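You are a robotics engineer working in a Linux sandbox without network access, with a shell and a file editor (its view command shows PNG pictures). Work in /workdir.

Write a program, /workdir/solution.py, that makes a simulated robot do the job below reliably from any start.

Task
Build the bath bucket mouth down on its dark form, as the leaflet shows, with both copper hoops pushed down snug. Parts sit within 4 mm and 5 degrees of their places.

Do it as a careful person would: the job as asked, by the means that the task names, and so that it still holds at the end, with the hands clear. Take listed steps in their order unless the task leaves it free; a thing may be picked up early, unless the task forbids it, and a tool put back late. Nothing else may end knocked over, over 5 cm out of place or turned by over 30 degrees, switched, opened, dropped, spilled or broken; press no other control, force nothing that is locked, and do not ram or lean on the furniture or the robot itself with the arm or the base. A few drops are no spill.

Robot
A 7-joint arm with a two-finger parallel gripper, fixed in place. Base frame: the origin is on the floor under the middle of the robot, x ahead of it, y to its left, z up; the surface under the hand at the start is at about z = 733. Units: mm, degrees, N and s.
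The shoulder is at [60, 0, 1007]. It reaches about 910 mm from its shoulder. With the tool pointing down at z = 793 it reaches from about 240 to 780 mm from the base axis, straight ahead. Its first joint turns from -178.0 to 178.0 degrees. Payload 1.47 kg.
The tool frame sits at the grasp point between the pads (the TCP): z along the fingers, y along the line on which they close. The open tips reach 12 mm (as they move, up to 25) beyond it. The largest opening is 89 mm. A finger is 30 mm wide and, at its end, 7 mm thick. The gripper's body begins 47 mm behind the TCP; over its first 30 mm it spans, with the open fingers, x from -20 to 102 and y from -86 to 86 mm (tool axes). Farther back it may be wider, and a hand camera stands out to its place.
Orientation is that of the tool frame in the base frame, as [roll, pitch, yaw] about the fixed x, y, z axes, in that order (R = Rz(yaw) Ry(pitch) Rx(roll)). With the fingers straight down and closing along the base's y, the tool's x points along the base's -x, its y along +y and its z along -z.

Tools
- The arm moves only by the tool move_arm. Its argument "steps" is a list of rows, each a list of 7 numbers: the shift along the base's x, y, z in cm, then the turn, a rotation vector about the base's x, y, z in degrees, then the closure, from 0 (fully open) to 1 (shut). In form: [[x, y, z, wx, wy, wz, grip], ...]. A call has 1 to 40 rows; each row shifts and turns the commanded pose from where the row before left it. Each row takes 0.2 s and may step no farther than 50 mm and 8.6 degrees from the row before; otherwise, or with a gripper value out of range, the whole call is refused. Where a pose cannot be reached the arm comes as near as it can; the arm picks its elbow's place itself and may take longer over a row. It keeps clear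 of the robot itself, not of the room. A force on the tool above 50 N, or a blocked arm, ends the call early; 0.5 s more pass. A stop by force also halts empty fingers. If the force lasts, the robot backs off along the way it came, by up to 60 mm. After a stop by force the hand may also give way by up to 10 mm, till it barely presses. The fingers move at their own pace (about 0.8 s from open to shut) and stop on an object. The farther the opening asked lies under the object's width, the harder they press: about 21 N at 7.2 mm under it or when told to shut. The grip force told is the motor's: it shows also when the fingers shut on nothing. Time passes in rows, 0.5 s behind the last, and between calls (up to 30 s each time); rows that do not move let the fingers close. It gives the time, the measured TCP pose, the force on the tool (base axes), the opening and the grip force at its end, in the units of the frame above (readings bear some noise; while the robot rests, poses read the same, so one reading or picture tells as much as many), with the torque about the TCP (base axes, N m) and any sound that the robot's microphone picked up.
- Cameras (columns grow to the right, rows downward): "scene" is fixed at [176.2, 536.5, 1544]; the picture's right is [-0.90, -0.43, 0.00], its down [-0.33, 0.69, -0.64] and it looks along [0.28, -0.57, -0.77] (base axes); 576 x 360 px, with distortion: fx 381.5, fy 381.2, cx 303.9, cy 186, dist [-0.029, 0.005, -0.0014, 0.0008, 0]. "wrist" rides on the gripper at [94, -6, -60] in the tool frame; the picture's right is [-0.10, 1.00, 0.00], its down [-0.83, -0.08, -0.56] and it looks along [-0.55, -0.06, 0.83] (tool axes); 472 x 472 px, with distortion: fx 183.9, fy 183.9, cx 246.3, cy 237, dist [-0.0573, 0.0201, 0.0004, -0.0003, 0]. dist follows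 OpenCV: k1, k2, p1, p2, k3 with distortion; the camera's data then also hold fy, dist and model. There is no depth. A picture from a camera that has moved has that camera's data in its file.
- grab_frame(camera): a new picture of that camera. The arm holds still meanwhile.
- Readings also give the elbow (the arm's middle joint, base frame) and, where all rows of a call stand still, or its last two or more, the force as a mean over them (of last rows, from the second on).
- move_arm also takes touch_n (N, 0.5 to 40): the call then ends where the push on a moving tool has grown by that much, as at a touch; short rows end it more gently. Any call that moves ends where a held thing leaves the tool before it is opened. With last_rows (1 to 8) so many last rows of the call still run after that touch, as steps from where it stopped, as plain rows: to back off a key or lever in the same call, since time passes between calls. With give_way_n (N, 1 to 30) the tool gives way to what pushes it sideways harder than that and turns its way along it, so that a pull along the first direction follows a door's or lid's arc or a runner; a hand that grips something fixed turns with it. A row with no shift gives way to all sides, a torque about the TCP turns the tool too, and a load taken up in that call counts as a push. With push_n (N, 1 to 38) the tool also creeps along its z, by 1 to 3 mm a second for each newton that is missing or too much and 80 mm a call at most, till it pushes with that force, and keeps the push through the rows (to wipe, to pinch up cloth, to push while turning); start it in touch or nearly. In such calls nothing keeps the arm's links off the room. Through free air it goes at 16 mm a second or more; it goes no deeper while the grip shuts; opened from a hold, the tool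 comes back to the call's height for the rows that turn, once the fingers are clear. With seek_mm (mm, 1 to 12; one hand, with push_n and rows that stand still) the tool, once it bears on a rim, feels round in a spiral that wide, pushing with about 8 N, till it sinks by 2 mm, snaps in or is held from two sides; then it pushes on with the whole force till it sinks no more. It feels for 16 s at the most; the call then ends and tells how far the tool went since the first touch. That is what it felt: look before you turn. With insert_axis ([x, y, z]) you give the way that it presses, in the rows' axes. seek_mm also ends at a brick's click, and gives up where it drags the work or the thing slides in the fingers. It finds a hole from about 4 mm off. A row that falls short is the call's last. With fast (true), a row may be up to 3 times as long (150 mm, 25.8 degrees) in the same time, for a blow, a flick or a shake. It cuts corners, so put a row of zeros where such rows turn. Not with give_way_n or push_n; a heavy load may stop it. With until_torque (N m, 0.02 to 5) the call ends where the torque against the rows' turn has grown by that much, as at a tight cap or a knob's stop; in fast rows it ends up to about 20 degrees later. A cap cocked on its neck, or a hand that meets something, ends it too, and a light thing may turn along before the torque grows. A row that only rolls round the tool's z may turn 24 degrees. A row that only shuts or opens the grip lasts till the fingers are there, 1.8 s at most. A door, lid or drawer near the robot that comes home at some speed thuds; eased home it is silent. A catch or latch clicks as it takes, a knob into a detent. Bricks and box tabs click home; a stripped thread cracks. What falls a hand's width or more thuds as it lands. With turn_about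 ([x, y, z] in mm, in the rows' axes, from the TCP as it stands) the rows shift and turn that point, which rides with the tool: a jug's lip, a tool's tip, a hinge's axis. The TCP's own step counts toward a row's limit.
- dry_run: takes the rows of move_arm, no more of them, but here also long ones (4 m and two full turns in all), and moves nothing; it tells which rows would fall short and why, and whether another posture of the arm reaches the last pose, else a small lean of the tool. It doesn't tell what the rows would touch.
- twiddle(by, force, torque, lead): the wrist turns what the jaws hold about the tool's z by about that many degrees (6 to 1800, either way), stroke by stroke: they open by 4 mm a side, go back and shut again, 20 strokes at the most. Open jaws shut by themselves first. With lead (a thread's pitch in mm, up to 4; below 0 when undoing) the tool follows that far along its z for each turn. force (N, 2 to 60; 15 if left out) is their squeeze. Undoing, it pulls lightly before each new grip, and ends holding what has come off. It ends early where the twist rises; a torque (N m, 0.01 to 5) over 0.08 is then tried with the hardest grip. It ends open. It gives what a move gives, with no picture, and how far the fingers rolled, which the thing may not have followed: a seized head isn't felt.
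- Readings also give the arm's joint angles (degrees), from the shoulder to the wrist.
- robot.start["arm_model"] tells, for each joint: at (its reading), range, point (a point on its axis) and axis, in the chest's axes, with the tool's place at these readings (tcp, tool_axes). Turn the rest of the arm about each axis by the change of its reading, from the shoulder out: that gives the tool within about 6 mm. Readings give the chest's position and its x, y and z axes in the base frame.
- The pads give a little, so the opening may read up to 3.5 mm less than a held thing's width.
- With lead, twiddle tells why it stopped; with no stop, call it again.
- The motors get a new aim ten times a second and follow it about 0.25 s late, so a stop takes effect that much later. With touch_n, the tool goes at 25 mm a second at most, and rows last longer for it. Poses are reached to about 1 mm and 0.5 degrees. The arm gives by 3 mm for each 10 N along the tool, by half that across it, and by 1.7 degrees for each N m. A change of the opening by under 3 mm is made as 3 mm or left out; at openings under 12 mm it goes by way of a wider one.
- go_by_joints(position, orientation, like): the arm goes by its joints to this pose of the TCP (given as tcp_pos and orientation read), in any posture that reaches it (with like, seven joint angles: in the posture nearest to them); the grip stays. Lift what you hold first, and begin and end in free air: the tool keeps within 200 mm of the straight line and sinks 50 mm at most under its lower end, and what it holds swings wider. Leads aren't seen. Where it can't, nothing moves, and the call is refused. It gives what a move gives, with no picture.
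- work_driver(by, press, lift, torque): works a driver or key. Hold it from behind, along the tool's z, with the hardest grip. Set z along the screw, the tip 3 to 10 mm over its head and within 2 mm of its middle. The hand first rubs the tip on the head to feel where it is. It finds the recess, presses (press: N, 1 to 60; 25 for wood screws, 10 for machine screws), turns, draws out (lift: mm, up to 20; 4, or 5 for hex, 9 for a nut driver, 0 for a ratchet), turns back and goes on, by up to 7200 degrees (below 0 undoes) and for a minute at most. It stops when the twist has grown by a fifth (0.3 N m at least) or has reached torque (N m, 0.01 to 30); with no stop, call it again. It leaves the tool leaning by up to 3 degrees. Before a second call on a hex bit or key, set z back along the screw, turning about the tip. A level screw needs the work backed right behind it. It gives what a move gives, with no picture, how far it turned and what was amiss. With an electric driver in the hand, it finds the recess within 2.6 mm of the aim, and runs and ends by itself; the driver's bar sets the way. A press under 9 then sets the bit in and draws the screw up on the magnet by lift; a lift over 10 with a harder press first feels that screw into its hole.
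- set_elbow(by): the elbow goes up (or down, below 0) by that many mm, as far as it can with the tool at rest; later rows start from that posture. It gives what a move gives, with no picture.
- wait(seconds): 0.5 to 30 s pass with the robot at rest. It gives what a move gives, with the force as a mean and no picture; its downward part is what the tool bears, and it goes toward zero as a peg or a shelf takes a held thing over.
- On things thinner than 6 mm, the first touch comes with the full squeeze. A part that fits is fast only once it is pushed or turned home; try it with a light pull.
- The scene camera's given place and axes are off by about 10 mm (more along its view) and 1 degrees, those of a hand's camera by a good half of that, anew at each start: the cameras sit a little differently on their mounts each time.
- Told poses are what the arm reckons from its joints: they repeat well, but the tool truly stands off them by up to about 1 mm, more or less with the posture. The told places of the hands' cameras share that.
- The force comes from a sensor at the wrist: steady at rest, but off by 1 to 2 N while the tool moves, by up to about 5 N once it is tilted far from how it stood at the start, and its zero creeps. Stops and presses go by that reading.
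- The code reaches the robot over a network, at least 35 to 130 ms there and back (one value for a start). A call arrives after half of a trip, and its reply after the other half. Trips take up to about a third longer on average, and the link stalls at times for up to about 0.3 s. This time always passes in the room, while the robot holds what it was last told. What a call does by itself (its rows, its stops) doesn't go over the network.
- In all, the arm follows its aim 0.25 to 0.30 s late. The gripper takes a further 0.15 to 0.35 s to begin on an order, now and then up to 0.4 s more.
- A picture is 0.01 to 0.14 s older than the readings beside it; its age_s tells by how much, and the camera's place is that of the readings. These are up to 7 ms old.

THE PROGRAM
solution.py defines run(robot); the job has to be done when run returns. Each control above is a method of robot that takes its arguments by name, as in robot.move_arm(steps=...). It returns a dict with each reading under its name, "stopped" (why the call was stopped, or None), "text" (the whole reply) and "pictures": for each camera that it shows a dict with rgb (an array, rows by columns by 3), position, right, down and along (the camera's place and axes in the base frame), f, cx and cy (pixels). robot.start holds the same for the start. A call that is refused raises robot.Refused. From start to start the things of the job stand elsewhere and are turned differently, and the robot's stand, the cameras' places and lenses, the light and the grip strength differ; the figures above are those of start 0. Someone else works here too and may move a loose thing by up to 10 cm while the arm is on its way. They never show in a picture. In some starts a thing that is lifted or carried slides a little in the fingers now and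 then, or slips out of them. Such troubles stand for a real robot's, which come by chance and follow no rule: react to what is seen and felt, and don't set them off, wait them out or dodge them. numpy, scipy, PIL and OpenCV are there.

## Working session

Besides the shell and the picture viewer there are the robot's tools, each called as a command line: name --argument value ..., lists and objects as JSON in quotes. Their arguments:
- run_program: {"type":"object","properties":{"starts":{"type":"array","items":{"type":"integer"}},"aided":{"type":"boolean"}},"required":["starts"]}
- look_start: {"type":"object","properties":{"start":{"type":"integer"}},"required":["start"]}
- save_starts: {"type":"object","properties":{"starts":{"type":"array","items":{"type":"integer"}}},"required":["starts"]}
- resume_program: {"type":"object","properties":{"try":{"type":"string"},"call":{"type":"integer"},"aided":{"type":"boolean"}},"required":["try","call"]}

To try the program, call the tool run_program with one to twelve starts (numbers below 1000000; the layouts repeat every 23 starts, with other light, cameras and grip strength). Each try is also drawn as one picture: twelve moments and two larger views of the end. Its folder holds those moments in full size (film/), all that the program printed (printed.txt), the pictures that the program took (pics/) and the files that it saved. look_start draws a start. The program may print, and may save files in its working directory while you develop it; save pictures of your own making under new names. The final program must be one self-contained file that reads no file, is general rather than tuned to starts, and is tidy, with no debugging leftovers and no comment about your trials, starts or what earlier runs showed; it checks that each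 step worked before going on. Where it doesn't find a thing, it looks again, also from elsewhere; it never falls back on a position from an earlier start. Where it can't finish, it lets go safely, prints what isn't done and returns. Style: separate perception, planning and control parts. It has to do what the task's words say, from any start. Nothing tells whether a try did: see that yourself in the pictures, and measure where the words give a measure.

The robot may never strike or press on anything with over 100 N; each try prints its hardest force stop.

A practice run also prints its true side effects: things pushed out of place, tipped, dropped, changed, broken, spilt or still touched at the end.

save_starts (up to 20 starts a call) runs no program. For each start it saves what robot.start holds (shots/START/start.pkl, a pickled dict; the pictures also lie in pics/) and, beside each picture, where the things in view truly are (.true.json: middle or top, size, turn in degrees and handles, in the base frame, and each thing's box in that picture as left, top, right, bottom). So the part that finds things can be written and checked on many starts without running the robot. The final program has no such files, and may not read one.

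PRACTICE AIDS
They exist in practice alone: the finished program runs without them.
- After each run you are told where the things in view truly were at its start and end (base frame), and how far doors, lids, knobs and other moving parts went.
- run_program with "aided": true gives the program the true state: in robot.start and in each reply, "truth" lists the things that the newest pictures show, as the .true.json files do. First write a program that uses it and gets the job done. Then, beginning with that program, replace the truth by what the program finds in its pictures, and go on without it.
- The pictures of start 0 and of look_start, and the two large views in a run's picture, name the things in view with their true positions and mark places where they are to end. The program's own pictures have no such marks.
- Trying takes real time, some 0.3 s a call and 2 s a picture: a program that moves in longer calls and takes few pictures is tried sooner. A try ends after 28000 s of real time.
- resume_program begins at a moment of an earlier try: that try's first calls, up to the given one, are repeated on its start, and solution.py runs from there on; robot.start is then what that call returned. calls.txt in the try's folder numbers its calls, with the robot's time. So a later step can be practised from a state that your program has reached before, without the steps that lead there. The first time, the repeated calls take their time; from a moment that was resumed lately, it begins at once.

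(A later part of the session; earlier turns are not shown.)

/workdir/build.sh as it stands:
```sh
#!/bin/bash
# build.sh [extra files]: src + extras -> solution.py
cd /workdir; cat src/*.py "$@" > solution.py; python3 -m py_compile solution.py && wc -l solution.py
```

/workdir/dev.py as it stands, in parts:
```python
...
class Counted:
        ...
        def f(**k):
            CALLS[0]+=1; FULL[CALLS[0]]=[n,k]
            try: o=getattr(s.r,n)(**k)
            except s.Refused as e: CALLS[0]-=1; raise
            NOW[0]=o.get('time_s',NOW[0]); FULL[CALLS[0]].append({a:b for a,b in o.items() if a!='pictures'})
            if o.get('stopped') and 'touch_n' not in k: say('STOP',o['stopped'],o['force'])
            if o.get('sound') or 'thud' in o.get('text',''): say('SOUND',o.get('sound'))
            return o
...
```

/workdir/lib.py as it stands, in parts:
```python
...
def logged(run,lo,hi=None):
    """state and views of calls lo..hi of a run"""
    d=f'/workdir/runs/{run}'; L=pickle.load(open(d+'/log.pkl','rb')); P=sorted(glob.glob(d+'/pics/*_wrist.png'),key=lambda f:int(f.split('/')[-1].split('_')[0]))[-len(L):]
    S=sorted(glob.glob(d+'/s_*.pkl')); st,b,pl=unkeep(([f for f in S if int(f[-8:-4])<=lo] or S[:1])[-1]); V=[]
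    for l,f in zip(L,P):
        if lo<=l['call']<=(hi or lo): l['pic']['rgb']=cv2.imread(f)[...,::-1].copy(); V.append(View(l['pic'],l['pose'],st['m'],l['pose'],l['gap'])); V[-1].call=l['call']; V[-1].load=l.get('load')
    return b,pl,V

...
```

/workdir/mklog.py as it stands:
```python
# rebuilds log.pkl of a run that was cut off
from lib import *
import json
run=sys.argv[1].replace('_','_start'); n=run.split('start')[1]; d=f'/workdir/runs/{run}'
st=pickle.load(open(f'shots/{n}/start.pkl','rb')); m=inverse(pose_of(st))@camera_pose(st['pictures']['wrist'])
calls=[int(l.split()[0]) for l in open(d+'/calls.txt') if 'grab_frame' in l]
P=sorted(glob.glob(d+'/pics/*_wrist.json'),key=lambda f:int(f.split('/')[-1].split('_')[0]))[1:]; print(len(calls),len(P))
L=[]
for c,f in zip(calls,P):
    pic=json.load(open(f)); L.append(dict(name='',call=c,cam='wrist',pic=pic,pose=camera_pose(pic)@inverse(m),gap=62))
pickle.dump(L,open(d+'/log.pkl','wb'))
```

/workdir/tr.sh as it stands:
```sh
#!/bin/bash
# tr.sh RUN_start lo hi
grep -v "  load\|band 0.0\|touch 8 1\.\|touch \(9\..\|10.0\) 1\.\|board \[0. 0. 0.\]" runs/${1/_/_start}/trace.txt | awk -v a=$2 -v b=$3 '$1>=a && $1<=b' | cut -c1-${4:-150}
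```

```bash
cd /workdir && ./tr.sh 049_96 590 860 220 | grep -v "touch\|picked"; grep -E "push|TROUBLE| c[2-6][0-9] " runs/03[0-9]_start27/trace.txt runs/039_start73/trace.txt | cut -c1-170; grep -h "review" runs/051*/trace.txt | awk '{print}' | grep -E " (13|12|[0-9]) 0\.[0-9]+ r" | cut -c1-100 | head -50
```

```text
 597   872 STEP stave 12
 597   872  pick [ 18 470  -3] h128 x1.0 z-0.0 c54 -> [ 109 -253   31] h-90 x1.0 z0.0
 604   885   seen 0.72 [-0.   0.5 -0.8] [-0.  -0.1  0. ] [ 19 469  -3] h128 x1.0 z-0.0
 614   904 TROUBLE the part in the hand is not seen where it should be
 686   993   review 6 [] 5 0.58 r 0.66 t -4.3 max [1.5 8.6 0.8]
 686   993 survey 5 ['[81 40 65] h-165 x0.1 z1.0', '[90 -5 64] h177 x0.1 z1.0', '[ 75 -50  64] h147 x0.1 z1.0', '[ 41 -81  64] h116 x0.1 z1.0', '[ -3 -91  64] h96 x0.1 z1.0', '[-48 -77  64] h61 x0.1 z1.0', '[-79 -45  64]
 686   993 STEP stave 2
 686   993  pick [-79 -45  64] h28 x0.1 z1.0 c0 -> [-76 -47  64] h30 x0.1 z1.0
 718  1057   review 6 [] 6 0.69 r 0.11 t -0.4 max [0.8 1.3 0.3]
 718  1057 STEP stave 3
 718  1057  pick [-48 -77  64] h61 x0.1 z1.0 c0 -> [-43 -79  64] h60 x0.1 z1.0
 750  1103   review 6 [] 7 0.63 r 0.01 t -0.32 max [1.  2.  0.3]
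 750  1103 STEP stave 4
 750  1103  pick [ -3 -91  64] h96 x0.1 z1.0 c0 -> [  2 -90  64] h90 x0.1 z1.0
 782  1149   review 6 [] 7 0.66 r -0.12 t -0.11 max [1.  3.2 0.3]
 782  1149 STEP stave 4
 782  1149  pick [  6 -89  64] h87 x0.1 z1.0 c0 -> [  2 -90  64] h90 x0.1 z1.0
 814  1196   review 6 [] 8 0.64 r 0.02 t -0.45 max [1.  1.8 0.2]
 814  1196 STEP stave 5
 814  1196  pick [ 41 -81  64] h116 x0.1 z1.0 c0 -> [ 47 -76  64] h120 x0.1 z1.0
 846  1244   review 6 [] 9 0.62 r -0.05 t -0.27 max [1.  1.6 0.3]
 846  1244 STEP stave 6
 846  1244  pick [ 75 -50  64] h147 x0.1 z1.0 c0 -> [ 79 -43  64] h150 x0.1 z1.0
runs/035_start27/trace.txt: 365   538  pick [215 346  -3] h-5 x1.0 z0.0 c25 -> [ 109 -253   31] h-90 x1.0 z0.0
runs/035_start27/trace.txt: 433   644  push [ 19 472  -3] h128 x1.0 z0.0 -> [ -8 489  -3] h113 x1.0 z0.0 lean 20 g0
runs/035_start27/trace.txt: 453   673  push [ 19 471  -3] h128 x1.0 z0.0 -> [ -8 488  -3] h113 x1.0 z0.0 lean 20 g0
runs/035_start27/trace.txt: 480   713  push [ -3 494  -3] h126 x1.0 z-0.0 -> [ 15 503  -3] h104 x1.0 z-0.0 lean 20 g0
runs/035_start27/trace.txt: 507   755  push [ 23 513  -3] h121 x1.0 z0.0 -> [  4 506  -3] h99 x1.0 z0.0 lean 27 g0
runs/035_start27/trace.txt: 534   795 TROUBLE a part is not where it was
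runs/035_start27/trace.txt: 598   868  pick [ -9 491  -3] h121 x1.0 z-0.0 c23 -> [ 109 -253   31] h-90 x1.0 z0.0
runs/035_start27/trace.txt: 631   954 TROUBLE a move was stopped: the held thing left the tool; the commanded pose is now the measured one
runs/039_start73/trace.txt: 383   554  pick [214 345  -3] h-5 x1.0 z-0.0 c25 -> [ 109 -253   31] h-90 x1.0 z0.0
runs/039_start73/trace.txt: 396   578 TROUBLE the part is not between the fingers
runs/039_start73/trace.txt: 635   943 TROUBLE the fingers have no room to push
runs/039_start73/trace.txt: 699  1013 TROUBLE the bottom is not in sight
runs/039_start73/trace.txt: 763  1114 TROUBLE the bottom is not in sight
runs/039_start73/trace.txt: 827  1214 TROUBLE the bottom is not in sight
runs/039_start73/trace.txt: 891  1313 TROUBLE the bottom is not in sight
runs/039_start73/trace.txt: 955  1416 TROUBLE the bottom is not in sight
runs/039_start73/trace.txt:1019  1516 TROUBLE the bottom is not in sight
runs/039_start73/trace.txt:1083  1615 TROUBLE the bottom is not in sight
runs/039_start73/trace.txt:1147  1713 TROUBLE the bottom is not in sight
runs/039_start73/trace.txt:1211  1819 TROUBLE the bottom is not in sight
 467   699   review 6 [] 12 0.58 r -0.03 t -0.01 max [0.9 1.1 0.4]
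 538   814   review 6 [] 12 0.59 r -0.04 t 0.05 max [0.9 1.  0.4]
 609   925   review 6 [] 12 0.58 r -0.06 t 0.02 max [0.8 1.1 0.3]
 409   645   review 6 [] 9 0.63 r -0.0 t -0.57 max [0.5 2.7 0.5]
 639  1012   review 6 [] 12 0.63 r -0.08 t -0.03 max [0.6 1.5 0.4]
 742  1173   review 6 [] 13 0.63 r -0.13 t 0.07 max [0.6 1.5 0.3]
 788  1243   review 6 [] 13 0.56 r -0.25 t -0.49 max [0.6 2.  1. ]
 844  1336   review 6 [] 13 0.62 r -0.25 t -0.93 max [0.5 1.7 1.1]
 292   451   review 6 [] 7 0.58 r -0.02 t 0.23 max [0.7 1.  0.2]
 587   898   review 6 [] 12 0.52 r 0.17 t -0.32 max [0.6 1.4 0.2]
 640  1001   review 6 [] 13 0.52 r 0.19 t -0.12 max [0.7 0.5 0.3]
 686  1068   review 6 [] 13 0.5 r -0.1 t -0.11 max [0.3 0.5 0.4]
 743  1168   review 6 [] 13 0.46 r -0.13 t -0.37 max [0.4 0.7 0.6]
 581   887   review 6 [] 13 0.63 r 0.05 t -0.23 max [0.7 0.6 0.4]
 627   955   review 6 [] 13 0.62 r -0.17 t -0.64 max [0.7 1.5 0.5]
 685  1053   review 6 [] 13 0.63 r -0.33 t -1.26 max [0.6 2.  0.4]
 592   864   review 6 [] 13 0.48 r 0.2 t -0.04 max [1.1 1.5 0.3]
 668   963   review 6 [] 13 0.54 r 0.26 t -0.26 max [1.  1.7 0.4]
 714  1043   review 6 [] 13 0.47 r -0.21 t -0.01 max [0.6 1.  0.3]
 771  1141   review 6 [] 13 0.5 r -0.3 t -0.6 max [0.6 1.2 0.3]
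 220   327   review 6 [] 4 0.57 r 0.01 t 0.16 max [0.4 1.5 0.3]
 291   428   review 6 [] 6 0.54 r -0.24 t 0.25 max [0.9 0.9 0.3]
 607   904   review 6 [] 13 0.51 r 0.46 t 0.27 max [1.8 1.3 0.3]
 653   978   review 6 [] 13 0.47 r -0.18 t -0.68 max [0.5 1.4 1.2]
 710  1076   review 6 [] 13 0.46 r -0.29 t -0.62 max [0.8 1.1 0.8]
 173   251   review 6 [] 2 0.72 r -0.39 t -0.34 max [1.  0.4 0.2]
 220   318   review 6 [] 3 0.72 r -0.15 t -0.11 max [1.1 0.6 0.1]
 291   424   review 6 [] 5 0.65 r -0.14 t 0.13 max [1.1 0.7 0.3]
 646   937   review 6 [] 12 0.55 r -0.0 t 0.07 max [1.  1.7 0.3]
 868  1308   review 6 [] 12 0.56 r -0.03 t -0.15 max [1.  1.6 0.2]
 911  1397   review 6 [] 13 0.56 r -0.03 t 0.08 max [0.8 1.2 0.2]
 957  1472   review 6 [] 13 0.54 r -0.39 t -0.48 max [0.7 1.4 0.9]
1013  1570   review 6 [] 13 0.59 r -0.39 t -0.75 max [0.7 2.2 0.8]
 248   342   review 6 [] 2 0.83 r 0.41 t -0.37 max [0.4 0.4 0.2]
 577   855   review 6 [] 12 0.62 r 0.24 t -0.94 max [1.  4.6 0.3]
 609   905   review 6 [] 12 0.64 r 0.11 t -0.38 max [0.8 3.9 0.3]
 641   960   review 6 [] 13 0.63 r 0.11 t -0.27 max [0.8 2.3 0.4]
 687  1034   review 6 [] 13 0.57 r -0.25 t -0.36 max [1.1 2.  0.4]
 744  1134   review 6 [] 13 0.65 r -0.22 t -1.1 max [0.9 3.1 0.4]
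 199   288   review 6 [] 1 0.81 r 0.0 t 0.0 max [0.4 0.2 0.3]
 276   410   review 6 [] 1 0.79 r 0.0 t 0.0 max [0.4 0.1 0.3]
 369   572   review 6 [] 2 0.7 r -0.46 t -0.29 max [0.6 0.3 0.4]
 624   934   review 6 [] 8 0.63 r -0.08 t -1.31 max [0.8 4.7 0.3]
 656  1007   review 6 [] 9 0.61 r -0.03 t -0.73 max [1.  2.2 0.2]
1141  1817   review 6 [] 12 0.55 r 0.2 t -0.42 max [1.  2.3 0.2]
1173  1867   review 6 [] 12 0.52 r 0.26 t 0.34 max [1.  3.8 0.4]
1205  1917   review 6 [] 12 0.53 r 0.32 t -0.06 max [1.1 3.3 0.4]
1237  1968   review 6 [] 13 0.54 r 0.39 t -0.28 max [1.  2.1 0.3]
1283  2040   review 6 [] 13 0.53 r -0.33 t -0.27 max [0.6 1.4 0.3]
1341  2140   review 6 [] 13 0.57 r -0.26 t -0.6 max [0.6 1.1 0.4]
```

```bash
cd /workdir && cp -r src old/src_054 && ./build.sh && python unused.py; grep -n -i -E "open\(|pickle|truth|trial|start [0-9]|debug|todo|print\(" solution.py; grep -c "" solution.py; grep -n "^ *# " solution.py | grep -v "====" | cut -c1-150
```

```text
2453 solution.py
def run
arg way_out self
undefined set()
1656:    def is_open(self, space, stave):
1731:    def into_the_open(self, stave, most):
1734:        if abs(stave.pose[2, 2]) > 0.5 or self.is_open(space, stave):
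1748:                if self.is_open(space, goal) and self.is_open(space, nearly):
1768:            yield from (self.into_the_open(stave, most) for stave in staves if most)
1776:                  and not self.is_open(Space(bench.fixtures + wall), stave)]
2431:                print(f"Trouble: {trouble}.")
2451:            print(f"Gave up: {error}.")
2453:    print(f"Not in place: {', '.join(missing)}." if missing else "The bucket is built, with both hoops pushed down.")
2453
16:# Geometry
239:# The kit and the hand
342:# Perception: pictures, and shapes fitted to their edges
532:# Perception: the board
608:# Perception: straight edges in space
687:# Perception: the parts
1124:# Planning: reach and clearance
1341:# Planning: grips
1344:# In the part's frame, `local` is the tool's pose at the deepest and `give` how far it may stay short.
1346:# `pose` is the tool's pose on the part, `before` the one that it comes from, `cramp` the room that it lacks.
1469:# Planning: what to do with which part
1472:# A part is gripped, lifted by the vector `lift` and set down at the pose `place`.
1474:# The fingers come from `before` and go along the `way`, and so push a part through the poses of the `track`.
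1785:# Control: the arm
1876:# Control: looking round and getting about
2015:# Control: handling parts
2018:# How far the downward hand gives for each newton on it.
2221:# Control: the job
```

run_program --starts '[116,117,118,119,120,121,122,123,124,125,126,127]'

```text
start 116: the program ran to its end; ended at 1401 s after 903 calls; force stops 0; side effects: none; picture: runs/054_start116/film.png
truly, at the start (base frame, mm): bucket bottom middle [470.0, 262.0, 809.0], turned 175.0 degrees; bucket stave middle [623.0, 146.0, 781.0], turned 85.0 degrees; bucket stave middle [616.0, 185.0, 781.0], turned 85.0 degrees; bucket stave middle [729.0, 289.0, 728.0], turned 65.0 degrees; bucket stave middle [634.0, 261.0, 781.0], turned 85.0 degrees; bucket stave middle [538.0, 335.0, 750.0], turned 16.0 degrees; bucket stave middle [610.0, 401.0, 732.0], turned -123.0 degrees; bucket stave middle [593.0, -180.0, 781.0], turned -95.0 degrees; bucket stave middle [589.0, -218.0, 781.0], turned -95.0 degrees; bucket stave middle [471.0, -176.0, 736.0], turned -158.0 degrees; bucket stave middle [582.0, -294.0, 781.0], turned -95.0 degrees; bucket stave middle [578.0, -333.0, 781.0], turned -95.0 degrees; bucket stave middle [575.0, -371.0, 781.0], turned -95.0 degrees; large copper hoop middle [448.0, 287.0, 739.0], turned -31.0 degrees; small copper hoop middle [424.0, -312.0, 739.0], turned -115.0 degrees; bucket form middle [503.0, -7.0, 774.0], turned -95.0 degrees
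truly, at the end (base frame, mm): bucket bottom middle [503.0, -7.0, 821.0], turned -155.0 degrees; bucket stave middle [589.0, -15.0, 793.0], turned -5.0 degrees; bucket stave middle [417.0, 1.0, 794.0], turned 175.0 degrees; bucket stave middle [467.0, 72.0, 793.0], turned 115.0 degrees; bucket stave middle [581.0, 29.0, 794.0], turned 25.0 degrees; bucket stave middle [553.0, 63.0, 794.0], turned 55.0 degrees; bucket stave middle [432.0, 43.0, 793.0], turned 145.0 degrees; bucket stave middle [573.0, -57.0, 794.0], turned -35.0 degrees; bucket stave middle [424.0, -43.0, 794.0], turned -155.0 degrees; bucket stave middle [511.0, 79.0, 793.0], turned 85.0 degrees; bucket stave middle [453.0, -77.0, 794.0], turned -125.0 degrees; bucket stave middle [539.0, -85.0, 794.0], turned -65.0 degrees; bucket stave middle [495.0, -93.0, 794.0], turned -95.0 degrees; large copper hoop middle [503.0, -7.0, 770.0], turned 80.0 degrees; small copper hoop middle [503.0, -7.0, 819.0], turned -31.0 degrees; bucket form middle [503.0, -7.0, 774.0], turned -95.0 degrees
Trouble: a move was stopped: stopped in row 8: the held thing left the tool; the commanded pose is now the measured one.
The bucket is built, with both hoops pushed down.

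start 117: the program ran to its end; ended at 1777 s after 1121 calls; force stops 0; side effects: none; picture: runs/054_start117/film.png
truly, at the start (base frame, mm): bucket bottom middle [401.0, 212.0, 807.0], turned -176.0 degrees; bucket stave middle [648.0, 263.0, 726.0], turned 149.0 degrees; bucket stave middle [569.0, 162.0, 780.0], turned 94.0 degrees; bucket stave middle [566.0, 200.0, 780.0], turned 94.0 degrees; bucket stave middle [563.0, 239.0, 780.0], turned 94.0 degrees; bucket stave middle [560.0, 277.0, 780.0], turned 94.0 degrees; bucket stave middle [513.0, 342.0, 745.0], turned 150.0 degrees; bucket stave middle [466.0, -241.0, 734.0], turned 65.0 degrees; bucket stave middle [370.0, -234.0, 734.0], turned -66.0 degrees; bucket stave middle [604.0, -281.0, 780.0], turned -86.0 degrees; bucket stave middle [607.0, -319.0, 780.0], turned -86.0 degrees; bucket stave middle [610.0, -358.0, 780.0], turned -86.0 degrees; bucket stave middle [613.0, -396.0, 780.0], turned -86.0 degrees; large copper hoop middle [401.0, 212.0, 737.0], turned 94.0 degrees; small copper hoop middle [406.0, -403.0, 737.0], turned 136.0 degrees; bucket form middle [479.0, -48.0, 772.0], turned -86.0 degrees
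truly, at the end (base frame, mm): bucket bottom middle [480.0, -48.0, 820.0], turned 154.0 degrees; bucket stave middle [401.0, -11.0, 791.0], turned 154.0 degrees; bucket stave middle [551.0, 1.0, 791.0], turned 34.0 degrees; bucket stave middle [558.0, -86.0, 791.0], turned -26.0 degrees; bucket stave middle [566.0, -42.0, 791.0], turned 4.0 degrees; bucket stave middle [486.0, -135.0, 792.0], turned -86.0 degrees; bucket stave middle [517.0, 30.0, 791.0], turned 64.0 degrees; bucket stave middle [473.0, 38.0, 791.0], turned 94.0 degrees; bucket stave middle [430.0, 23.0, 791.0], turned 124.0 degrees; bucket stave middle [528.0, -120.0, 792.0], turned -56.0 degrees; bucket stave middle [408.0, -97.0, 791.0], turned -146.0 degrees; bucket stave middle [442.0, -127.0, 791.0], turned -116.0 degrees; bucket stave middle [393.0, -55.0, 791.0], turned -176.0 degrees; large copper hoop middle [479.0, -48.0, 769.0], turned -172.0 degrees; small copper hoop middle [479.0, -49.0, 818.0], turned -130.0 degrees; bucket form middle [479.0, -48.0, 772.0], turned -86.0 degrees
Trouble: the part has slid too far in the fingers.
Trouble: a move was stopped: stopped in row 4: the held thing left the tool; the commanded pose is now the measured one.
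Trouble: the part is not between the fingers.
The bucket is built, with both hoops pushed down.

start 118: the program ran to its end; ended at 1416 s after 901 calls; force stops 0; side effects: none; picture: runs/054_start118/film.png
truly, at the start (base frame, mm): bucket bottom middle [404.0, 175.0, 818.0], turned -179.0 degrees; bucket stave middle [562.0, 79.0, 791.0], turned 91.0 degrees; bucket stave middle [562.0, 116.0, 791.0], turned 91.0 degrees; bucket stave middle [652.0, 232.0, 740.0], turned 135.0 degrees; bucket stave middle [561.0, 190.0, 791.0], turned 91.0 degrees; bucket stave middle [561.0, 227.0, 791.0], turned 91.0 degrees; bucket stave middle [606.0, 326.0, 740.0], turned -163.0 degrees; bucket stave middle [565.0, -234.0, 791.0], turned -89.0 degrees; bucket stave middle [566.0, -271.0, 791.0], turned -89.0 degrees; bucket stave middle [566.0, -308.0, 791.0], turned -89.0 degrees; bucket stave middle [567.0, -345.0, 791.0], turned -89.0 degrees; bucket stave middle [567.0, -382.0, 791.0], turned -89.0 degrees; bucket stave middle [567.0, -419.0, 791.0], turned -89.0 degrees; large copper hoop middle [389.0, -354.0, 750.0], turned -96.0 degrees; small copper hoop middle [396.0, 209.0, 750.0], turned 84.0 degrees; bucket form middle [462.0, -78.0, 784.0], turned -89.0 degrees
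truly, at the end (base frame, mm): bucket bottom middle [463.0, -78.0, 830.0], turned 151.0 degrees; bucket stave middle [463.0, -161.0, 802.0], turned -89.0 degrees; bucket stave middle [462.0, 4.0, 803.0], turned 91.0 degrees; bucket stave middle [420.0, -7.0, 803.0], turned 121.0 degrees; bucket stave middle [503.0, -6.0, 803.0], turned 61.0 degrees; bucket stave middle [380.0, -79.0, 803.0], turned -179.0 degrees; bucket stave middle [390.0, -38.0, 803.0], turned 151.0 degrees; bucket stave middle [545.0, -78.0, 803.0], turned 1.0 degrees; bucket stave middle [422.0, -151.0, 802.0], turned -119.0 degrees; bucket stave middle [505.0, -150.0, 802.0], turned -59.0 degrees; bucket stave middle [534.0, -36.0, 803.0], turned 31.0 degrees; bucket stave middle [535.0, -119.0, 803.0], turned -29.0 degrees; bucket stave middle [391.0, -121.0, 803.0], turned -149.0 degrees; large copper hoop middle [462.0, -79.0, 781.0], turned 175.0 degrees; small copper hoop middle [462.0, -78.0, 828.0], turned -5.0 degrees; bucket form middle [462.0, -78.0, 784.0], turned -89.0 degrees
The bucket is built, with both hoops pushed down.

start 119: the program ran to its end; ended at 1332 s after 842 calls; force stops 0; side effects: none; picture: runs/054_start119/film.png
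truly, at the start (base frame, mm): bucket bottom middle [171.0, 562.0, 814.0], turned -141.0 degrees; bucket stave middle [367.0, 587.0, 785.0], turned 128.0 degrees; bucket stave middle [342.0, 618.0, 785.0], turned 129.0 degrees; bucket stave middle [317.0, 649.0, 785.0], turned 129.0 degrees; bucket stave middle [292.0, 679.0, 785.0], turned 129.0 degrees; bucket stave middle [337.0, 791.0, 730.0], turned -146.0 degrees; bucket stave middle [107.0, 764.0, 730.0], turned -12.0 degrees; bucket stave middle [580.0, 326.0, 785.0], turned -51.0 degrees; bucket stave middle [605.0, 295.0, 785.0], turned -51.0 degrees; bucket stave middle [622.0, 258.0, 785.0], turned -50.0 degrees; bucket stave middle [645.0, 226.0, 785.0], turned -51.0 degrees; bucket stave middle [680.0, 203.0, 785.0], turned -51.0 degrees; bucket stave middle [705.0, 172.0, 785.0], turned -51.0 degrees; large copper hoop middle [193.0, 567.0, 741.0], turned 102.0 degrees; small copper hoop middle [532.0, 118.0, 741.0], turned 171.0 degrees; bucket form middle [389.0, 387.0, 778.0], turned -51.0 degrees
truly, at the end (base frame, mm): bucket bottom middle [389.0, 387.0, 827.0], turned -111.0 degrees; bucket stave middle [458.0, 444.0, 797.0], turned 39.0 degrees; bucket stave middle [403.0, 300.0, 797.0], turned -81.0 degrees; bucket stave middle [320.0, 331.0, 797.0], turned -141.0 degrees; bucket stave middle [472.0, 356.0, 797.0], turned -21.0 degrees; bucket stave middle [306.0, 419.0, 797.0], turned 159.0 degrees; bucket stave middle [301.0, 373.0, 797.0], turned -171.0 degrees; bucket stave middle [477.0, 402.0, 797.0], turned 9.0 degrees; bucket stave middle [445.0, 319.0, 797.0], turned -51.0 degrees; bucket stave middle [333.0, 457.0, 798.0], turned 129.0 degrees; bucket stave middle [357.0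, 304.0, 797.0], turned -111.0 degrees; bucket stave middle [375.0, 475.0, 798.0], turned 99.0 degrees; bucket stave middle [421.0, 471.0, 798.0], turned 69.0 degrees; large copper hoop middle [389.0, 387.0, 774.0], turned 22.0 degrees; small copper hoop middle [389.0, 388.0, 825.0], turned 89.0 degrees; bucket form middle [389.0, 388.0, 778.0], turned -51.0 degrees
The bucket is built, with both hoops pushed down.

start 120: the program ran to its end; ended at 1428 s after 962 calls; force stops 0; side effects: none; picture: runs/054_start120/film.png
truly, at the start (base frame, mm): bucket bottom middle [161.0, 503.0, 822.0], turned -136.0 degrees; bucket stave middle [361.0, 585.0, 796.0], turned 53.0 degrees; bucket stave middle [308.0, 595.0, 796.0], turned 136.0 degrees; bucket stave middle [281.0, 621.0, 796.0], turned 136.0 degrees; bucket stave middle [288.0, 722.0, 743.0], turned -3.0 degrees; bucket stave middle [226.0, 673.0, 796.0], turned 136.0 degrees; bucket stave middle [167.0, 700.0, 768.0], turned 136.0 degrees; bucket stave middle [510.0, 283.0, 751.0], turned -129.0 degrees; bucket stave middle [594.0, 321.0, 796.0], turned -44.0 degrees; bucket stave middle [621.0, 295.0, 796.0], turned -44.0 degrees; bucket stave middle [648.0, 269.0, 796.0], turned -44.0 degrees; bucket stave middle [676.0, 243.0, 796.0], turned -44.0 degrees; bucket stave middle [704.0, 216.0, 796.0], turned -44.0 degrees; large copper hoop middle [161.0, 503.0, 754.0], turned 134.0 degrees; small copper hoop middle [566.0, 127.0, 754.0], turned 32.0 degrees; bucket form middle [379.0, 383.0, 788.0], turned -44.0 degrees
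truly, at the end (base frame, mm): bucket bottom middle [379.0, 383.0, 835.0], turned -104.0 degrees; bucket stave middle [321.0, 322.0, 807.0], turned -134.0 degrees; bucket stave middle [355.0, 464.0, 807.0], turned 106.0 degrees; bucket stave middle [461.0, 407.0, 808.0], turned 16.0 degrees; bucket stave middle [298.0, 359.0, 807.0], turned -164.0 degrees; bucket stave middle [461.0, 363.0, 808.0], turned -14.0 degrees; bucket stave middle [318.0, 442.0, 807.0], turned 136.0 degrees; bucket stave middle [297.0, 404.0, 807.0], turned 166.0 degrees; bucket stave middle [399.0, 465.0, 808.0], turned 76.0 degrees; bucket stave middle [438.0, 444.0, 808.0], turned 46.0 degrees; bucket stave middle [440.0, 324.0, 808.0], turned -44.0 degrees; bucket stave middle [359.0, 301.0, 807.0], turned -104.0 degrees; bucket stave middle [403.0, 302.0, 807.0], turned -74.0 degrees; large copper hoop middle [379.0, 383.0, 784.0], turned -59.0 degrees; small copper hoop middle [380.0, 383.0, 834.0], turned -162.0 degrees; bucket form middle [379.0, 383.0, 788.0], turned -44.0 degrees
Trouble: the part in the hand is not seen where it should be.
The bucket is built, with both hoops pushed down.

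start 121: the program ran to its end; ended at 1682 s after 906 calls; force stops 0; side effects: none; picture: runs/054_start121/film.png
truly, at the start (base frame, mm): bucket bottom middle [440.0, 164.0, 817.0], turned 174.0 degrees; bucket stave middle [671.0, 186.0, 738.0], turned 62.0 degrees; bucket stave middle [578.0, 89.0, 790.0], turned 85.0 degrees; bucket stave middle [595.0, 125.0, 790.0], turned 84.0 degrees; bucket stave middle [599.0, 162.0, 790.0], turned 84.0 degrees; bucket stave middle [603.0, 199.0, 790.0], turned 84.0 degrees; bucket stave middle [470.0, 302.0, 742.0], turned -77.0 degrees; bucket stave middle [556.0, -265.0, 790.0], turned -96.0 degrees; bucket stave middle [552.0, -302.0, 790.0], turned -96.0 degrees; bucket stave middle [463.0, -293.0, 753.0], turned -49.0 degrees; bucket stave middle [544.0, -376.0, 790.0], turned -96.0 degrees; bucket stave middle [540.0, -413.0, 790.0], turned -96.0 degrees; bucket stave middle [486.0, -245.0, 747.0], turned 151.0 degrees; large copper hoop middle [440.0, 164.0, 749.0], turned 84.0 degrees; small copper hoop middle [371.0, -390.0, 749.0], turned 76.0 degrees; bucket form middle [470.0, -97.0, 783.0], turned -96.0 degrees
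truly, at the end (base frame, mm): bucket bottom middle [470.0, -97.0, 829.0], turned 145.0 degrees; bucket stave middle [402.0, -48.0, 801.0], turned 144.0 degrees; bucket stave middle [538.0, -146.0, 801.0], turned -36.0 degrees; bucket stave middle [504.0, -173.0, 801.0], turned -66.0 degrees; bucket stave middle [461.0, -180.0, 801.0], turned -96.0 degrees; bucket stave middle [393.0, -131.0, 801.0], turned -156.0 degrees; bucket stave middle [478.0, -14.0, 802.0], turned 84.0 degrees; bucket stave middle [546.0, -63.0, 801.0], turned 24.0 degrees; bucket stave middle [553.0, -105.0, 801.0], turned -6.0 degrees; bucket stave middle [519.0, -29.0, 801.0], turned 54.0 degrees; bucket stave middle [421.0, -165.0, 801.0], turned -126.0 degrees; bucket stave middle [386.0, -88.0, 801.0], turned 174.0 degrees; bucket stave middle [435.0, -21.0, 802.0], turned 114.0 degrees; large copper hoop middle [470.0, -97.0, 780.0], turned -13.0 degrees; small copper hoop middle [470.0, -97.0, 827.0], turned -20.0 degrees; bucket form middle [470.0, -97.0, 783.0], turned -96.0 degrees
The bucket is built, with both hoops pushed down.

start 122: the program ran to its end; ended at 2176 s after 1380 calls; force stops 0; side effects: none; picture: runs/054_start122/film.png
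truly, at the start (base frame, mm): bucket bottom middle [104.0, 534.0, 815.0], turned -130.0 degrees; bucket stave middle [241.0, 732.0, 740.0], turned -73.0 degrees; bucket stave middle [253.0, 617.0, 789.0], turned 140.0 degrees; bucket stave middle [224.0, 642.0, 789.0], turned 140.0 degrees; bucket stave middle [189.0, 773.0, 740.0], turned -72.0 degrees; bucket stave middle [167.0, 690.0, 789.0], turned 140.0 degrees; bucket stave middle [52.0, 718.0, 736.0], turned -97.0 degrees; bucket stave middle [520.0, 417.0, 788.0], turned 75.0 degrees; bucket stave middle [555.0, 364.0, 789.0], turned -40.0 degrees; bucket stave middle [584.0, 340.0, 789.0], turned -40.0 degrees; bucket stave middle [622.0, 327.0, 789.0], turned -40.0 degrees; bucket stave middle [642.0, 291.0, 789.0], turned -40.0 degrees; bucket stave middle [418.0, 244.0, 744.0], turned 60.0 degrees; large copper hoop middle [104.0, 534.0, 747.0], turned 140.0 degrees; small copper hoop middle [541.0, 138.0, 747.0], turned 121.0 degrees; bucket form middle [338.0, 411.0, 781.0], turned -40.0 degrees
truly, at the end (base frame, mm): bucket bottom middle [337.0, 412.0, 828.0], turned -100.0 degrees; bucket stave middle [273.0, 466.0, 800.0], turned 140.0 degrees; bucket stave middle [402.0, 358.0, 800.0], turned -40.0 degrees; bucket stave middle [421.0, 397.0, 800.0], turned -10.0 degrees; bucket stave middle [254.0, 427.0, 800.0], turned 170.0 degrees; bucket stave middle [283.0, 347.0, 800.0], turned -130.0 degrees; bucket stave middle [258.0, 383.0, 800.0], turned -160.0 degrees; bucket stave middle [352.0, 495.0, 800.0], turned 80.0 degrees; bucket stave middle [323.0, 329.0, 800.0], turned -100.0 degrees; bucket stave middle [366.0, 333.0, 800.0], turned -70.0 degrees; bucket stave middle [392.0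, 477.0, 800.0], turned 50.0 degrees; bucket stave middle [417.0, 441.0, 800.0], turned 20.0 degrees; bucket stave middle [309.0, 491.0, 800.0], turned 110.0 degrees; large copper hoop middle [338.0, 412.0, 778.0], turned 68.0 degrees; small copper hoop middle [337.0, 412.0, 826.0], turned 52.0 degrees; bucket form middle [338.0, 412.0, 781.0], turned -40.0 degrees
Trouble: a move was stopped: stopped in row 7: the held thing left the tool; the commanded pose is now the measured one.
Trouble: the fingers met something on their way in.
Trouble: the fingers hold something other than was meant.
Trouble: the fingers met something on their way in.
Trouble: a stave's foot did not go into its groove.
Trouble: the part is not between the fingers.
The bucket is built, with both hoops pushed down.

start 123: the program ran to its end; ended at 1384 s after 879 calls; force stops 0; side effects: none; picture: runs/054_start123/film.png
truly, at the start (base frame, mm): bucket bottom middle [415.0, 250.0, 817.0], turned 176.0 degrees; bucket stave middle [578.0, 135.0, 789.0], turned 86.0 degrees; bucket stave middle [593.0, 173.0, 789.0], turned 85.0 degrees; bucket stave middle [668.0, 294.0, 737.0], turned -152.0 degrees; bucket stave middle [585.0, 254.0, 789.0], turned 86.0 degrees; bucket stave middle [667.0, 222.0, 737.0], turned 118.0 degrees; bucket stave middle [609.0, 331.0, 762.0], turned 50.0 degrees; bucket stave middle [557.0, -204.0, 789.0], turned -94.0 degrees; bucket stave middle [554.0, -244.0, 789.0], turned -94.0 degrees; bucket stave middle [552.0, -284.0, 789.0], turned -94.0 degrees; bucket stave middle [549.0, -324.0, 789.0], turned -94.0 degrees; bucket stave middle [532.0, -362.0, 789.0], turned -94.0 degrees; bucket stave middle [544.0, -403.0, 789.0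], turned -94.0 degrees; large copper hoop middle [396.0, 287.0, 744.0], turned 151.0 degrees; small copper hoop middle [352.0, -297.0, 744.0], turned -37.0 degrees; bucket form middle [458.0, -28.0, 781.0], turned -94.0 degrees
truly, at the end (base frame, mm): bucket bottom middle [458.0, -28.0, 830.0], turned 146.0 degrees; bucket stave middle [498.0, -108.0, 801.0], turned -64.0 degrees; bucket stave middle [408.0, -103.0, 801.0], turned -124.0 degrees; bucket stave middle [383.0, 22.0, 801.0], turned 146.0 degrees; bucket stave middle [507.0, 47.0, 801.0], turned 56.0 degrees; bucket stave middle [418.0, 52.0, 801.0], turned 116.0 degrees; bucket stave middle [463.0, 62.0, 801.0], turned 86.0 degrees; bucket stave middle [377.0, -68.0, 801.0], turned -154.0 degrees; bucket stave middle [368.0, -22.0, 801.0], turned 176.0 degrees; bucket stave middle [538.0, 12.0, 801.0], turned 26.0 degrees; bucket stave middle [533.0, -77.0, 801.0], turned -34.0 degrees; bucket stave middle [452.0, -117.0, 801.0], turned -94.0 degrees; bucket stave middle [547.0, -33.0, 801.0], turned -4.0 degrees; large copper hoop middle [458.0, -28.0, 777.0], turned -125.0 degrees; small copper hoop middle [458.0, -28.0, 829.0], turned 48.0 degrees; bucket form middle [458.0, -28.0, 781.0], turned -94.0 degrees
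Trouble: a stave's foot did not go into its groove.
The bucket is built, with both hoops pushed down.

start 124: the program ran to its end; ended at 1265 s after 789 calls; force stops 0; side effects: none; picture: runs/054_start124/film.png
truly, at the start (base frame, mm): bucket bottom middle [367.0, 171.0, 817.0], turned -176.0 degrees; bucket stave middle [593.0, 219.0, 739.0], turned 53.0 degrees; bucket stave middle [529.0, 122.0, 791.0], turned 94.0 degrees; bucket stave middle [527.0, 159.0, 791.0], turned 94.0 degrees; bucket stave middle [524.0, 196.0, 791.0], turned 94.0 degrees; bucket stave middle [521.0, 233.0, 791.0], turned 94.0 degrees; bucket stave middle [409.0, 328.0, 743.0], turned -111.0 degrees; bucket stave middle [468.0, -243.0, 747.0], turned 4.0 degrees; bucket stave middle [557.0, -267.0, 791.0], turned -86.0 degrees; bucket stave middle [560.0, -304.0, 791.0], turned -86.0 degrees; bucket stave middle [563.0, -341.0, 791.0], turned -86.0 degrees; bucket stave middle [565.0, -378.0, 791.0], turned -86.0 degrees; bucket stave middle [568.0, -415.0, 791.0], turned -86.0 degrees; large copper hoop middle [367.0, 171.0, 750.0], turned 94.0 degrees; small copper hoop middle [384.0, -398.0, 750.0], turned 28.0 degrees; bucket form middle [441.0, -80.0, 784.0], turned -86.0 degrees
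truly, at the end (base frame, mm): bucket bottom middle [442.0, -80.0, 830.0], turned -176.0 degrees; bucket stave middle [366.0, -44.0, 802.0], turned 154.0 degrees; bucket stave middle [510.0, -33.0, 802.0], turned 34.0 degrees; bucket stave middle [358.0, -86.0, 802.0], turned -176.0 degrees; bucket stave middle [447.0, -163.0, 803.0], turned -86.0 degrees; bucket stave middle [517.0, -116.0, 802.0], turned -26.0 degrees; bucket stave middle [395.0, -11.0, 802.0], turned 124.0 degrees; bucket stave middle [435.0, 3.0, 802.0], turned 94.0 degrees; bucket stave middle [525.0, -74.0, 802.0], turned 4.0 degrees; bucket stave middle [478.0, -5.0, 802.0], turned 64.0 degrees; bucket stave middle [373.0, -127.0, 803.0], turned -146.0 degrees; bucket stave middle [405.0, -155.0, 803.0], turned -116.0 degrees; bucket stave middle [488.0, -149.0, 803.0], turned -56.0 degrees; large copper hoop middle [442.0, -80.0, 781.0], turned 157.0 degrees; small copper hoop middle [441.0, -80.0, 828.0], turned 93.0 degrees; bucket form middle [442.0, -80.0, 784.0], turned -86.0 degrees
The bucket is built, with both hoops pushed down.

start 125: the program ran to its end; ended at 3269 s after 1792 calls; force stops 0; side effects: none; picture: runs/054_start125/film.png
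truly, at the start (base frame, mm): bucket bottom middle [188.0, 544.0, 820.0], turned -142.0 degrees; bucket stave middle [384.0, 567.0, 792.0], turned 128.0 degrees; bucket stave middle [360.0, 598.0, 792.0], turned 129.0 degrees; bucket stave middle [335.0, 629.0, 792.0], turned 128.0 degrees; bucket stave middle [393.0, 644.0, 743.0], turned 60.0 degrees; bucket stave middle [389.0, 727.0, 737.0], turned 156.0 degrees; bucket stave middle [261.0, 722.0, 792.0], turned 128.0 degrees; bucket stave middle [593.0, 304.0, 792.0], turned -52.0 degrees; bucket stave middle [617.0, 273.0, 792.0], turned -52.0 degrees; bucket stave middle [642.0, 242.0, 792.0], turned -52.0 degrees; bucket stave middle [667.0, 211.0, 792.0], turned -52.0 degrees; bucket stave middle [691.0, 180.0, 792.0], turned -52.0 degrees; bucket stave middle [716.0, 149.0, 792.0], turned -52.0 degrees; large copper hoop middle [188.0, 544.0, 748.0], turned 128.0 degrees; small copper hoop middle [523.0, 112.0, 748.0], turned -153.0 degrees; bucket form middle [403.0, 368.0, 784.0], turned -52.0 degrees
truly, at the end (base frame, mm): bucket bottom middle [403.0, 367.0, 833.0], turned 68.0 degrees; bucket stave middle [372.0, 284.0, 804.0], turned -110.0 degrees; bucket stave middle [438.0, 450.0, 804.0], turned 68.0 degrees; bucket stave middle [418.0, 280.0, 804.0], turned -82.0 degrees; bucket stave middle [316.0, 354.0, 804.0], turned -171.0 degrees; bucket stave middle [320.0, 399.0, 804.0], turned 159.0 degrees; bucket stave middle [335.0, 311.0, 804.0], turned -141.0 degrees; bucket stave middle [493.0, 381.0, 804.0], turned 9.0 degrees; bucket stave middle [388.0, 460.0, 805.0], turned 99.0 degrees; bucket stave middle [460.0, 299.0, 804.0], turned -52.0 degrees; bucket stave middle [487.0,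 336.0, 804.0], turned -23.0 degrees; bucket stave middle [475.0, 422.0, 804.0], turned 39.0 degrees; bucket stave middle [347.0, 437.0, 804.0], turned 128.0 degrees; large copper hoop middle [404.0, 362.0, 833.0], turned 45.0 degrees; small copper hoop middle [523.0, 112.0, 748.0], turned -153.0 degrees; bucket form middle [403.0, 368.0, 784.0], turned -52.0 degrees
Trouble: the part in the hand is not seen where it should be.
Trouble: a stave did not follow a push.
Trouble: the part in the hand is not seen where it should be.
Trouble: there is no way to grip a hoop.
Trouble: there is no way to grip a hoop.
Trouble: there is no way to grip a hoop.
Trouble: there is no way to grip a hoop.
Trouble: there is no way to grip a hoop.
Trouble: there is no way to grip a hoop.
Trouble: there is no way to grip a hoop.
Trouble: there is no way to grip a hoop.
Trouble: there is no way to grip a hoop.
Trouble: there is no way to grip a hoop.
Trouble: there is no way to grip a hoop.
Not in place: the bottom, stave 2, stave 3, stave 4, stave 6, stave 7, stave 8, stave 9, the large hoop, the small hoop.

start 126: the program ran to its end; ended at 1688 s after 1010 calls; force stops 0; side effects: none; picture: runs/054_start126/film.png
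truly, at the start (base frame, mm): bucket bottom middle [398.0, 329.0, 824.0], turned -179.0 degrees; bucket stave middle [664.0, 405.0, 740.0], turned -177.0 degrees; bucket stave middle [568.0, 268.0, 795.0], turned 91.0 degrees; bucket stave middle [361.0, 238.0, 749.0], turned 157.0 degrees; bucket stave middle [700.0, 328.0, 740.0], turned -170.0 degrees; bucket stave middle [452.0, 200.0, 755.0], turned 97.0 degrees; bucket stave middle [564.0, 427.0, 795.0], turned 91.0 degrees; bucket stave middle [577.0, -109.0, 795.0], turned -89.0 degrees; bucket stave middle [578.0, -148.0, 795.0], turned -89.0 degrees; bucket stave middle [579.0, -188.0, 795.0], turned -89.0 degrees; bucket stave middle [580.0, -228.0, 795.0], turned -89.0 degrees; bucket stave middle [581.0, -267.0, 795.0], turned -89.0 degrees; bucket stave middle [582.0, -307.0, 795.0], turned -89.0 degrees; large copper hoop middle [401.0, -247.0, 751.0], turned 74.0 degrees; small copper hoop middle [389.0, 379.0, 751.0], turned -90.0 degrees; bucket form middle [464.0, 57.0, 787.0], turned -89.0 degrees
truly, at the end (base frame, mm): bucket bottom middle [464.0, 57.0, 837.0], turned -148.0 degrees; bucket stave middle [417.0, 133.0, 807.0], turned 121.0 degrees; bucket stave middle [553.0, 60.0, 807.0], turned 1.0 degrees; bucket stave middle [506.0, 136.0, 807.0], turned 61.0 degrees; bucket stave middle [461.0, 146.0, 807.0], turned 91.0 degrees; bucket stave middle [386.0, 100.0, 807.0], turned 151.0 degrees; bucket stave middle [540.0, 104.0, 807.0], turned 31.0 degrees; bucket stave middle [466.0, -32.0, 807.0], turned -89.0 degrees; bucket stave middle [388.0, 10.0, 807.0], turned -149.0 degrees; bucket stave middle [542.0, 15.0, 808.0], turned -29.0 degrees; bucket stave middle [375.0, 55.0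, 807.0], turned -179.0 degrees; bucket stave middle [421.0, -21.0, 807.0], turned -119.0 degrees; bucket stave middle [511.0, -19.0, 808.0], turned -59.0 degrees; large copper hoop middle [464.0, 57.0, 784.0], turned 166.0 degrees; small copper hoop middle [464.0, 57.0, 835.0], turned 1.0 degrees; bucket form middle [464.0, 57.0, 787.0], turned -89.0 degrees
Trouble: the part is not between the fingers.
The bucket is built, with both hoops pushed down.

start 127: the program ran to its end; ended at 1215 s after 733 calls; force stops 0; side effects: none; picture: runs/054_start127/film.png
truly, at the start (base frame, mm): bucket bottom middle [182.0, 502.0, 826.0], turned -135.0 degrees; bucket stave middle [374.0, 546.0, 798.0], turned 135.0 degrees; bucket stave middle [346.0, 574.0, 798.0], turned 135.0 degrees; bucket stave middle [318.0, 602.0, 798.0], turned 135.0 degrees; bucket stave middle [317.0, 711.0, 746.0], turned -91.0 degrees; bucket stave middle [263.0, 658.0, 798.0], turned 135.0 degrees; bucket stave middle [235.0, 686.0, 798.0], turned 135.0 degrees; bucket stave middle [610.0, 310.0, 798.0], turned -45.0 degrees; bucket stave middle [637.0, 282.0, 798.0], turned -45.0 degrees; bucket stave middle [665.0, 254.0, 798.0], turned -45.0 degrees; bucket stave middle [693.0, 226.0, 798.0], turned -45.0 degrees; bucket stave middle [721.0, 198.0, 798.0], turned -45.0 degrees; bucket stave middle [748.0, 170.0, 798.0], turned -45.0 degrees; large copper hoop middle [167.0, 520.0, 754.0], turned 63.0 degrees; small copper hoop middle [501.0, 94.0, 754.0], turned 34.0 degrees; bucket form middle [415.0, 352.0, 790.0], turned -45.0 degrees
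truly, at the end (base frame, mm): bucket bottom middle [415.0, 352.0, 839.0], turned -165.0 degrees; bucket stave middle [477.0, 414.0, 810.0], turned 45.0 degrees; bucket stave middle [500.0, 375.0, 810.0], turned 15.0 degrees; bucket stave middle [500.0, 329.0, 810.0], turned -15.0 degrees; bucket stave middle [330.0, 329.0, 810.0], turned -165.0 degrees; bucket stave middle [392.0, 437.0, 810.0], turned 105.0 degrees; bucket stave middle [477.0, 289.0, 810.0], turned -45.0 degrees; bucket stave middle [353.0, 414.0, 810.0], turned 135.0 degrees; bucket stave middle [330.0, 375.0, 810.0], turned 165.0 degrees; bucket stave middle [438.0, 266.0, 810.0], turned -75.0 degrees; bucket stave middle [353.0, 289.0, 810.0], turned -135.0 degrees; bucket stave middle [392.0, 266.0, 810.0], turned -105.0 degrees; bucket stave middle [438.0, 437.0, 810.0], turned 75.0 degrees; large copper hoop middle [415.0, 352.0, 787.0], turned -136.0 degrees; small copper hoop middle [415.0, 352.0, 838.0], turned -162.0 degrees; bucket form middle [415.0, 352.0, 790.0], turned -45.0 degrees
The bucket is built, with both hoops pushed down.
```

```bash
cd /workdir; cp solution.py old/solution_054.py; ls runs/054_start125 runs/054_start125/film; awk '{k=$4} NR>1&&$2-t>25{print $1,$2,k,$2-t} {t=$2}' runs/054_start125/calls.txt | tr '\n' ';'
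```

```text
runs/054_start125:
calls.txt
film
film.png
pics
printed.txt
solution.py

runs/054_start125/film:
00_0s.png
01_49s.png
02_163s.png
03_253s.png
04_399s.png
05_808s.png
06_1034s.png
07_1439s.png
08_1794s.png
09_2207s.png
10_3049s.png
11_3269s.png
58 108.0 move_arm 31.7;383 605.3 move_arm 27.7;454 751.7 move_arm 31.7;474 807.6 move_arm 31.1;501 877.3 move_arm 31.1;520 930.7 move_arm 31.1;644 1163.7 move_arm 31.7;664 1219.6 move_arm 31.1;755 1367.1 move_arm 32.4;774 1422.9 move_arm 31.1;801 1492.1 move_arm 31.1;828 1561.8 move_arm 31.1;855 1634.0 move_arm 31.1;882 1702.2 move_arm 31.2;909 1771.9 move_arm 31.1;936 1846.5 move_arm 31.2;1151 2203.8 go_by_joints 32;1215 2308.9 go_by_joints 32.7;1279 2417.5 go_by_joints 31.9;1343 2522.3 go_by_joints 32.7;1407 2628.4 go_by_joints 32;1471 2734.3 go_by_joints 32.1;1535 2839.1 go_by_joints 32.7;1599 2943.9 go_by_joints 32.7;1663 3049.4 go_by_joints 32.7;1727 3157.6 go_by_joints 32.7;1791 3269.1 move_arm 31.5;
```

View /workdir/runs/054_start125/film.png

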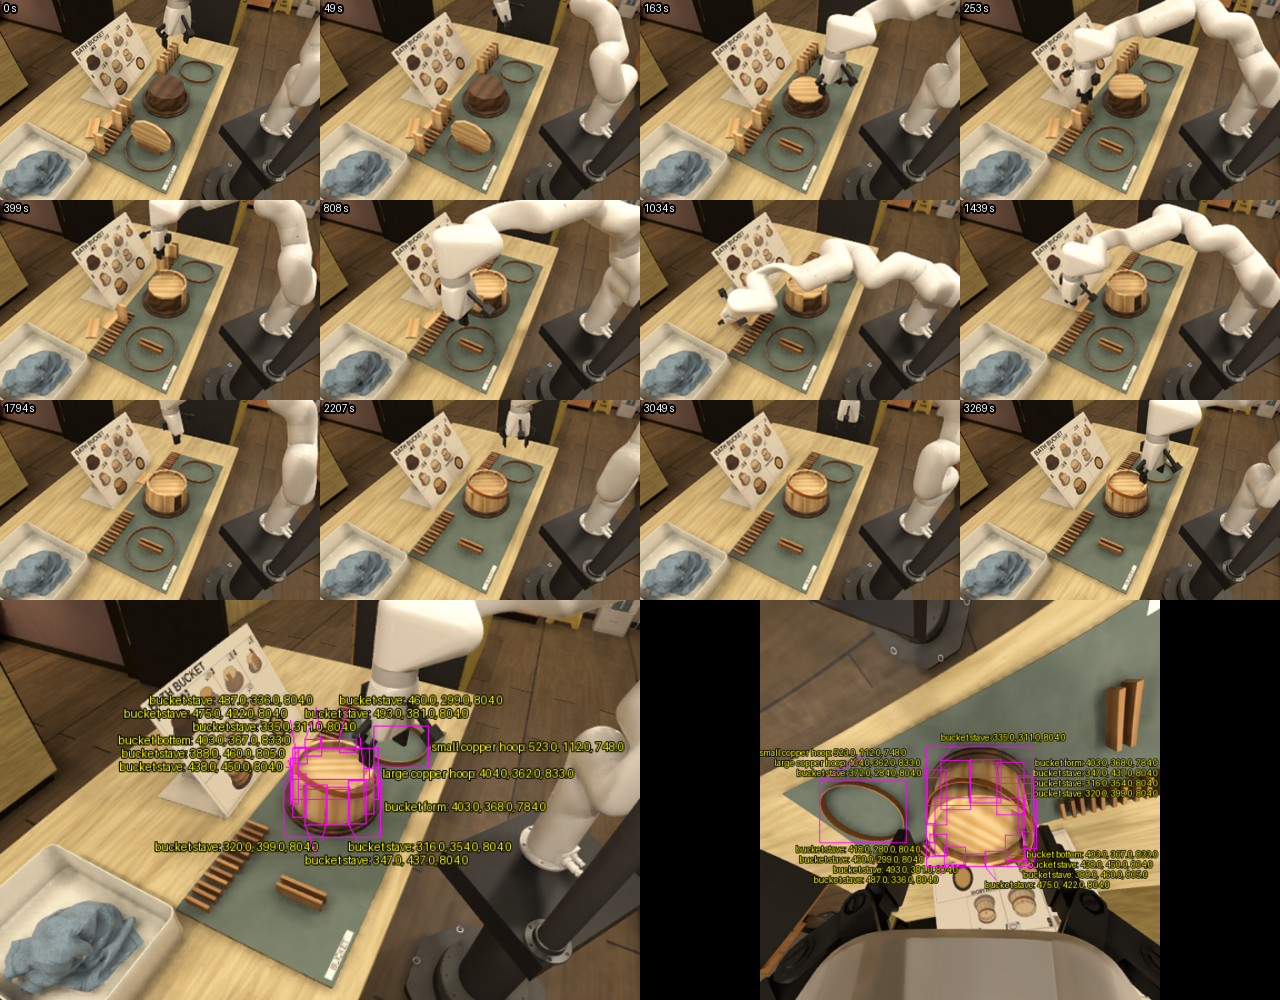

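save_starts --starts '[125]'

```text
shots/125: start.pkl, pics/000_scene.true.json, pics/000_wrist.true.json
```

```bash
cd /workdir && python mklog.py 054_125; awk '$1>=1040&&$1<=1095{printf "%s:%s:%s ",$1,$2,substr($4,1,4)}' runs/054_start125/calls.txt; cat > q.py <<'E'
# q.py RUN_start calls...: raw wrist pictures of a run without dev log
import sys,glob,cv2,os,numpy as np
d='/workdir/runs/'+sys.argv[1].replace('_','_start'); Z=float(os.environ.get('Z',1))
calls=[int(l.split()[0]) for l in open(d+'/calls.txt') if 'grab_frame' in l]
P=dict(zip(calls,sorted(glob.glob(d+'/pics/*_wrist.png'),key=lambda f:int(f.split('/')[-1].split('_')[0]))[-len(calls):])); ims=[]
for c in sys.argv[2:]:
    c=min(calls,key=lambda x:abs(x-int(c))); im=cv2.resize(cv2.imread(P[c]),None,fx=Z,fy=Z); cv2.putText(im,str(c),(3,14),0,.5,(0,0,255)); ims.append(im)
n=min(len(ims),1500//ims[0].shape[1]); ims+=[0*ims[0]]*(-len(ims)%n)
cv2.imwrite('v/p.png',np.vstack([np.hstack(ims[i:i+n]) for i in range(0,len(ims),n)]))
E
```

```text
487 487
1040:2016.6:move 1041:2017.7:move 1042:2020.8:move 1043:2022.5:move 1044:2024.2:move 1045:2024.3:grab 1046:2025.5:move 1047:2028.2:go_b 1048:2029.3:move 1049:2031.2:move 1050:2031.3:grab 1051:2033.5:go_b 1052:2034.6:move 1053:2034.8:grab 1054:2036.9:go_b 1055:2038.0:move 1056:2038.1:grab 1057:2039.9:go_b 1058:2041.0:move 1059:2041.2:grab 1060:2043.1:go_b 1061:2044.2:move 1062:2044.3:grab 1063:2046.5:go_b 1064:2047.6:move 1065:2047.8:grab 1066:2058.8:move 1067:2060.5:go_b 1068:2062.2:move 1069:2062.4:grab 1070:2064.3:move 1071:2064.4:grab 1072:2065.8:move 1073:2068.1:move 1074:2069.2:move 1075:2070.8:move 1076:2073.4:move 1077:2075.9:move 1078:2082.8:go_b 1079:2083.9:move 1080:2084.1:grab 1081:2086.4:move 1082:2087.5:move 1083:2087.6:grab 1084:2092.2:move 1085:2093.7:move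 1086:2095.3:move 1087:2096.9:go_b 1088:2098.0:move 1089:2098.1:grab 1090:2100.3:go_b 1091:2102.3:move 1092:2102.4:grab 1093:2104.0:go_b 1094:2105.1:move 1095:2105.2:grab 
```

```bash
cd /workdir && python q.py 054_125 1071 1080 1083 1135 1141 1147
```

```text
(no output)
```

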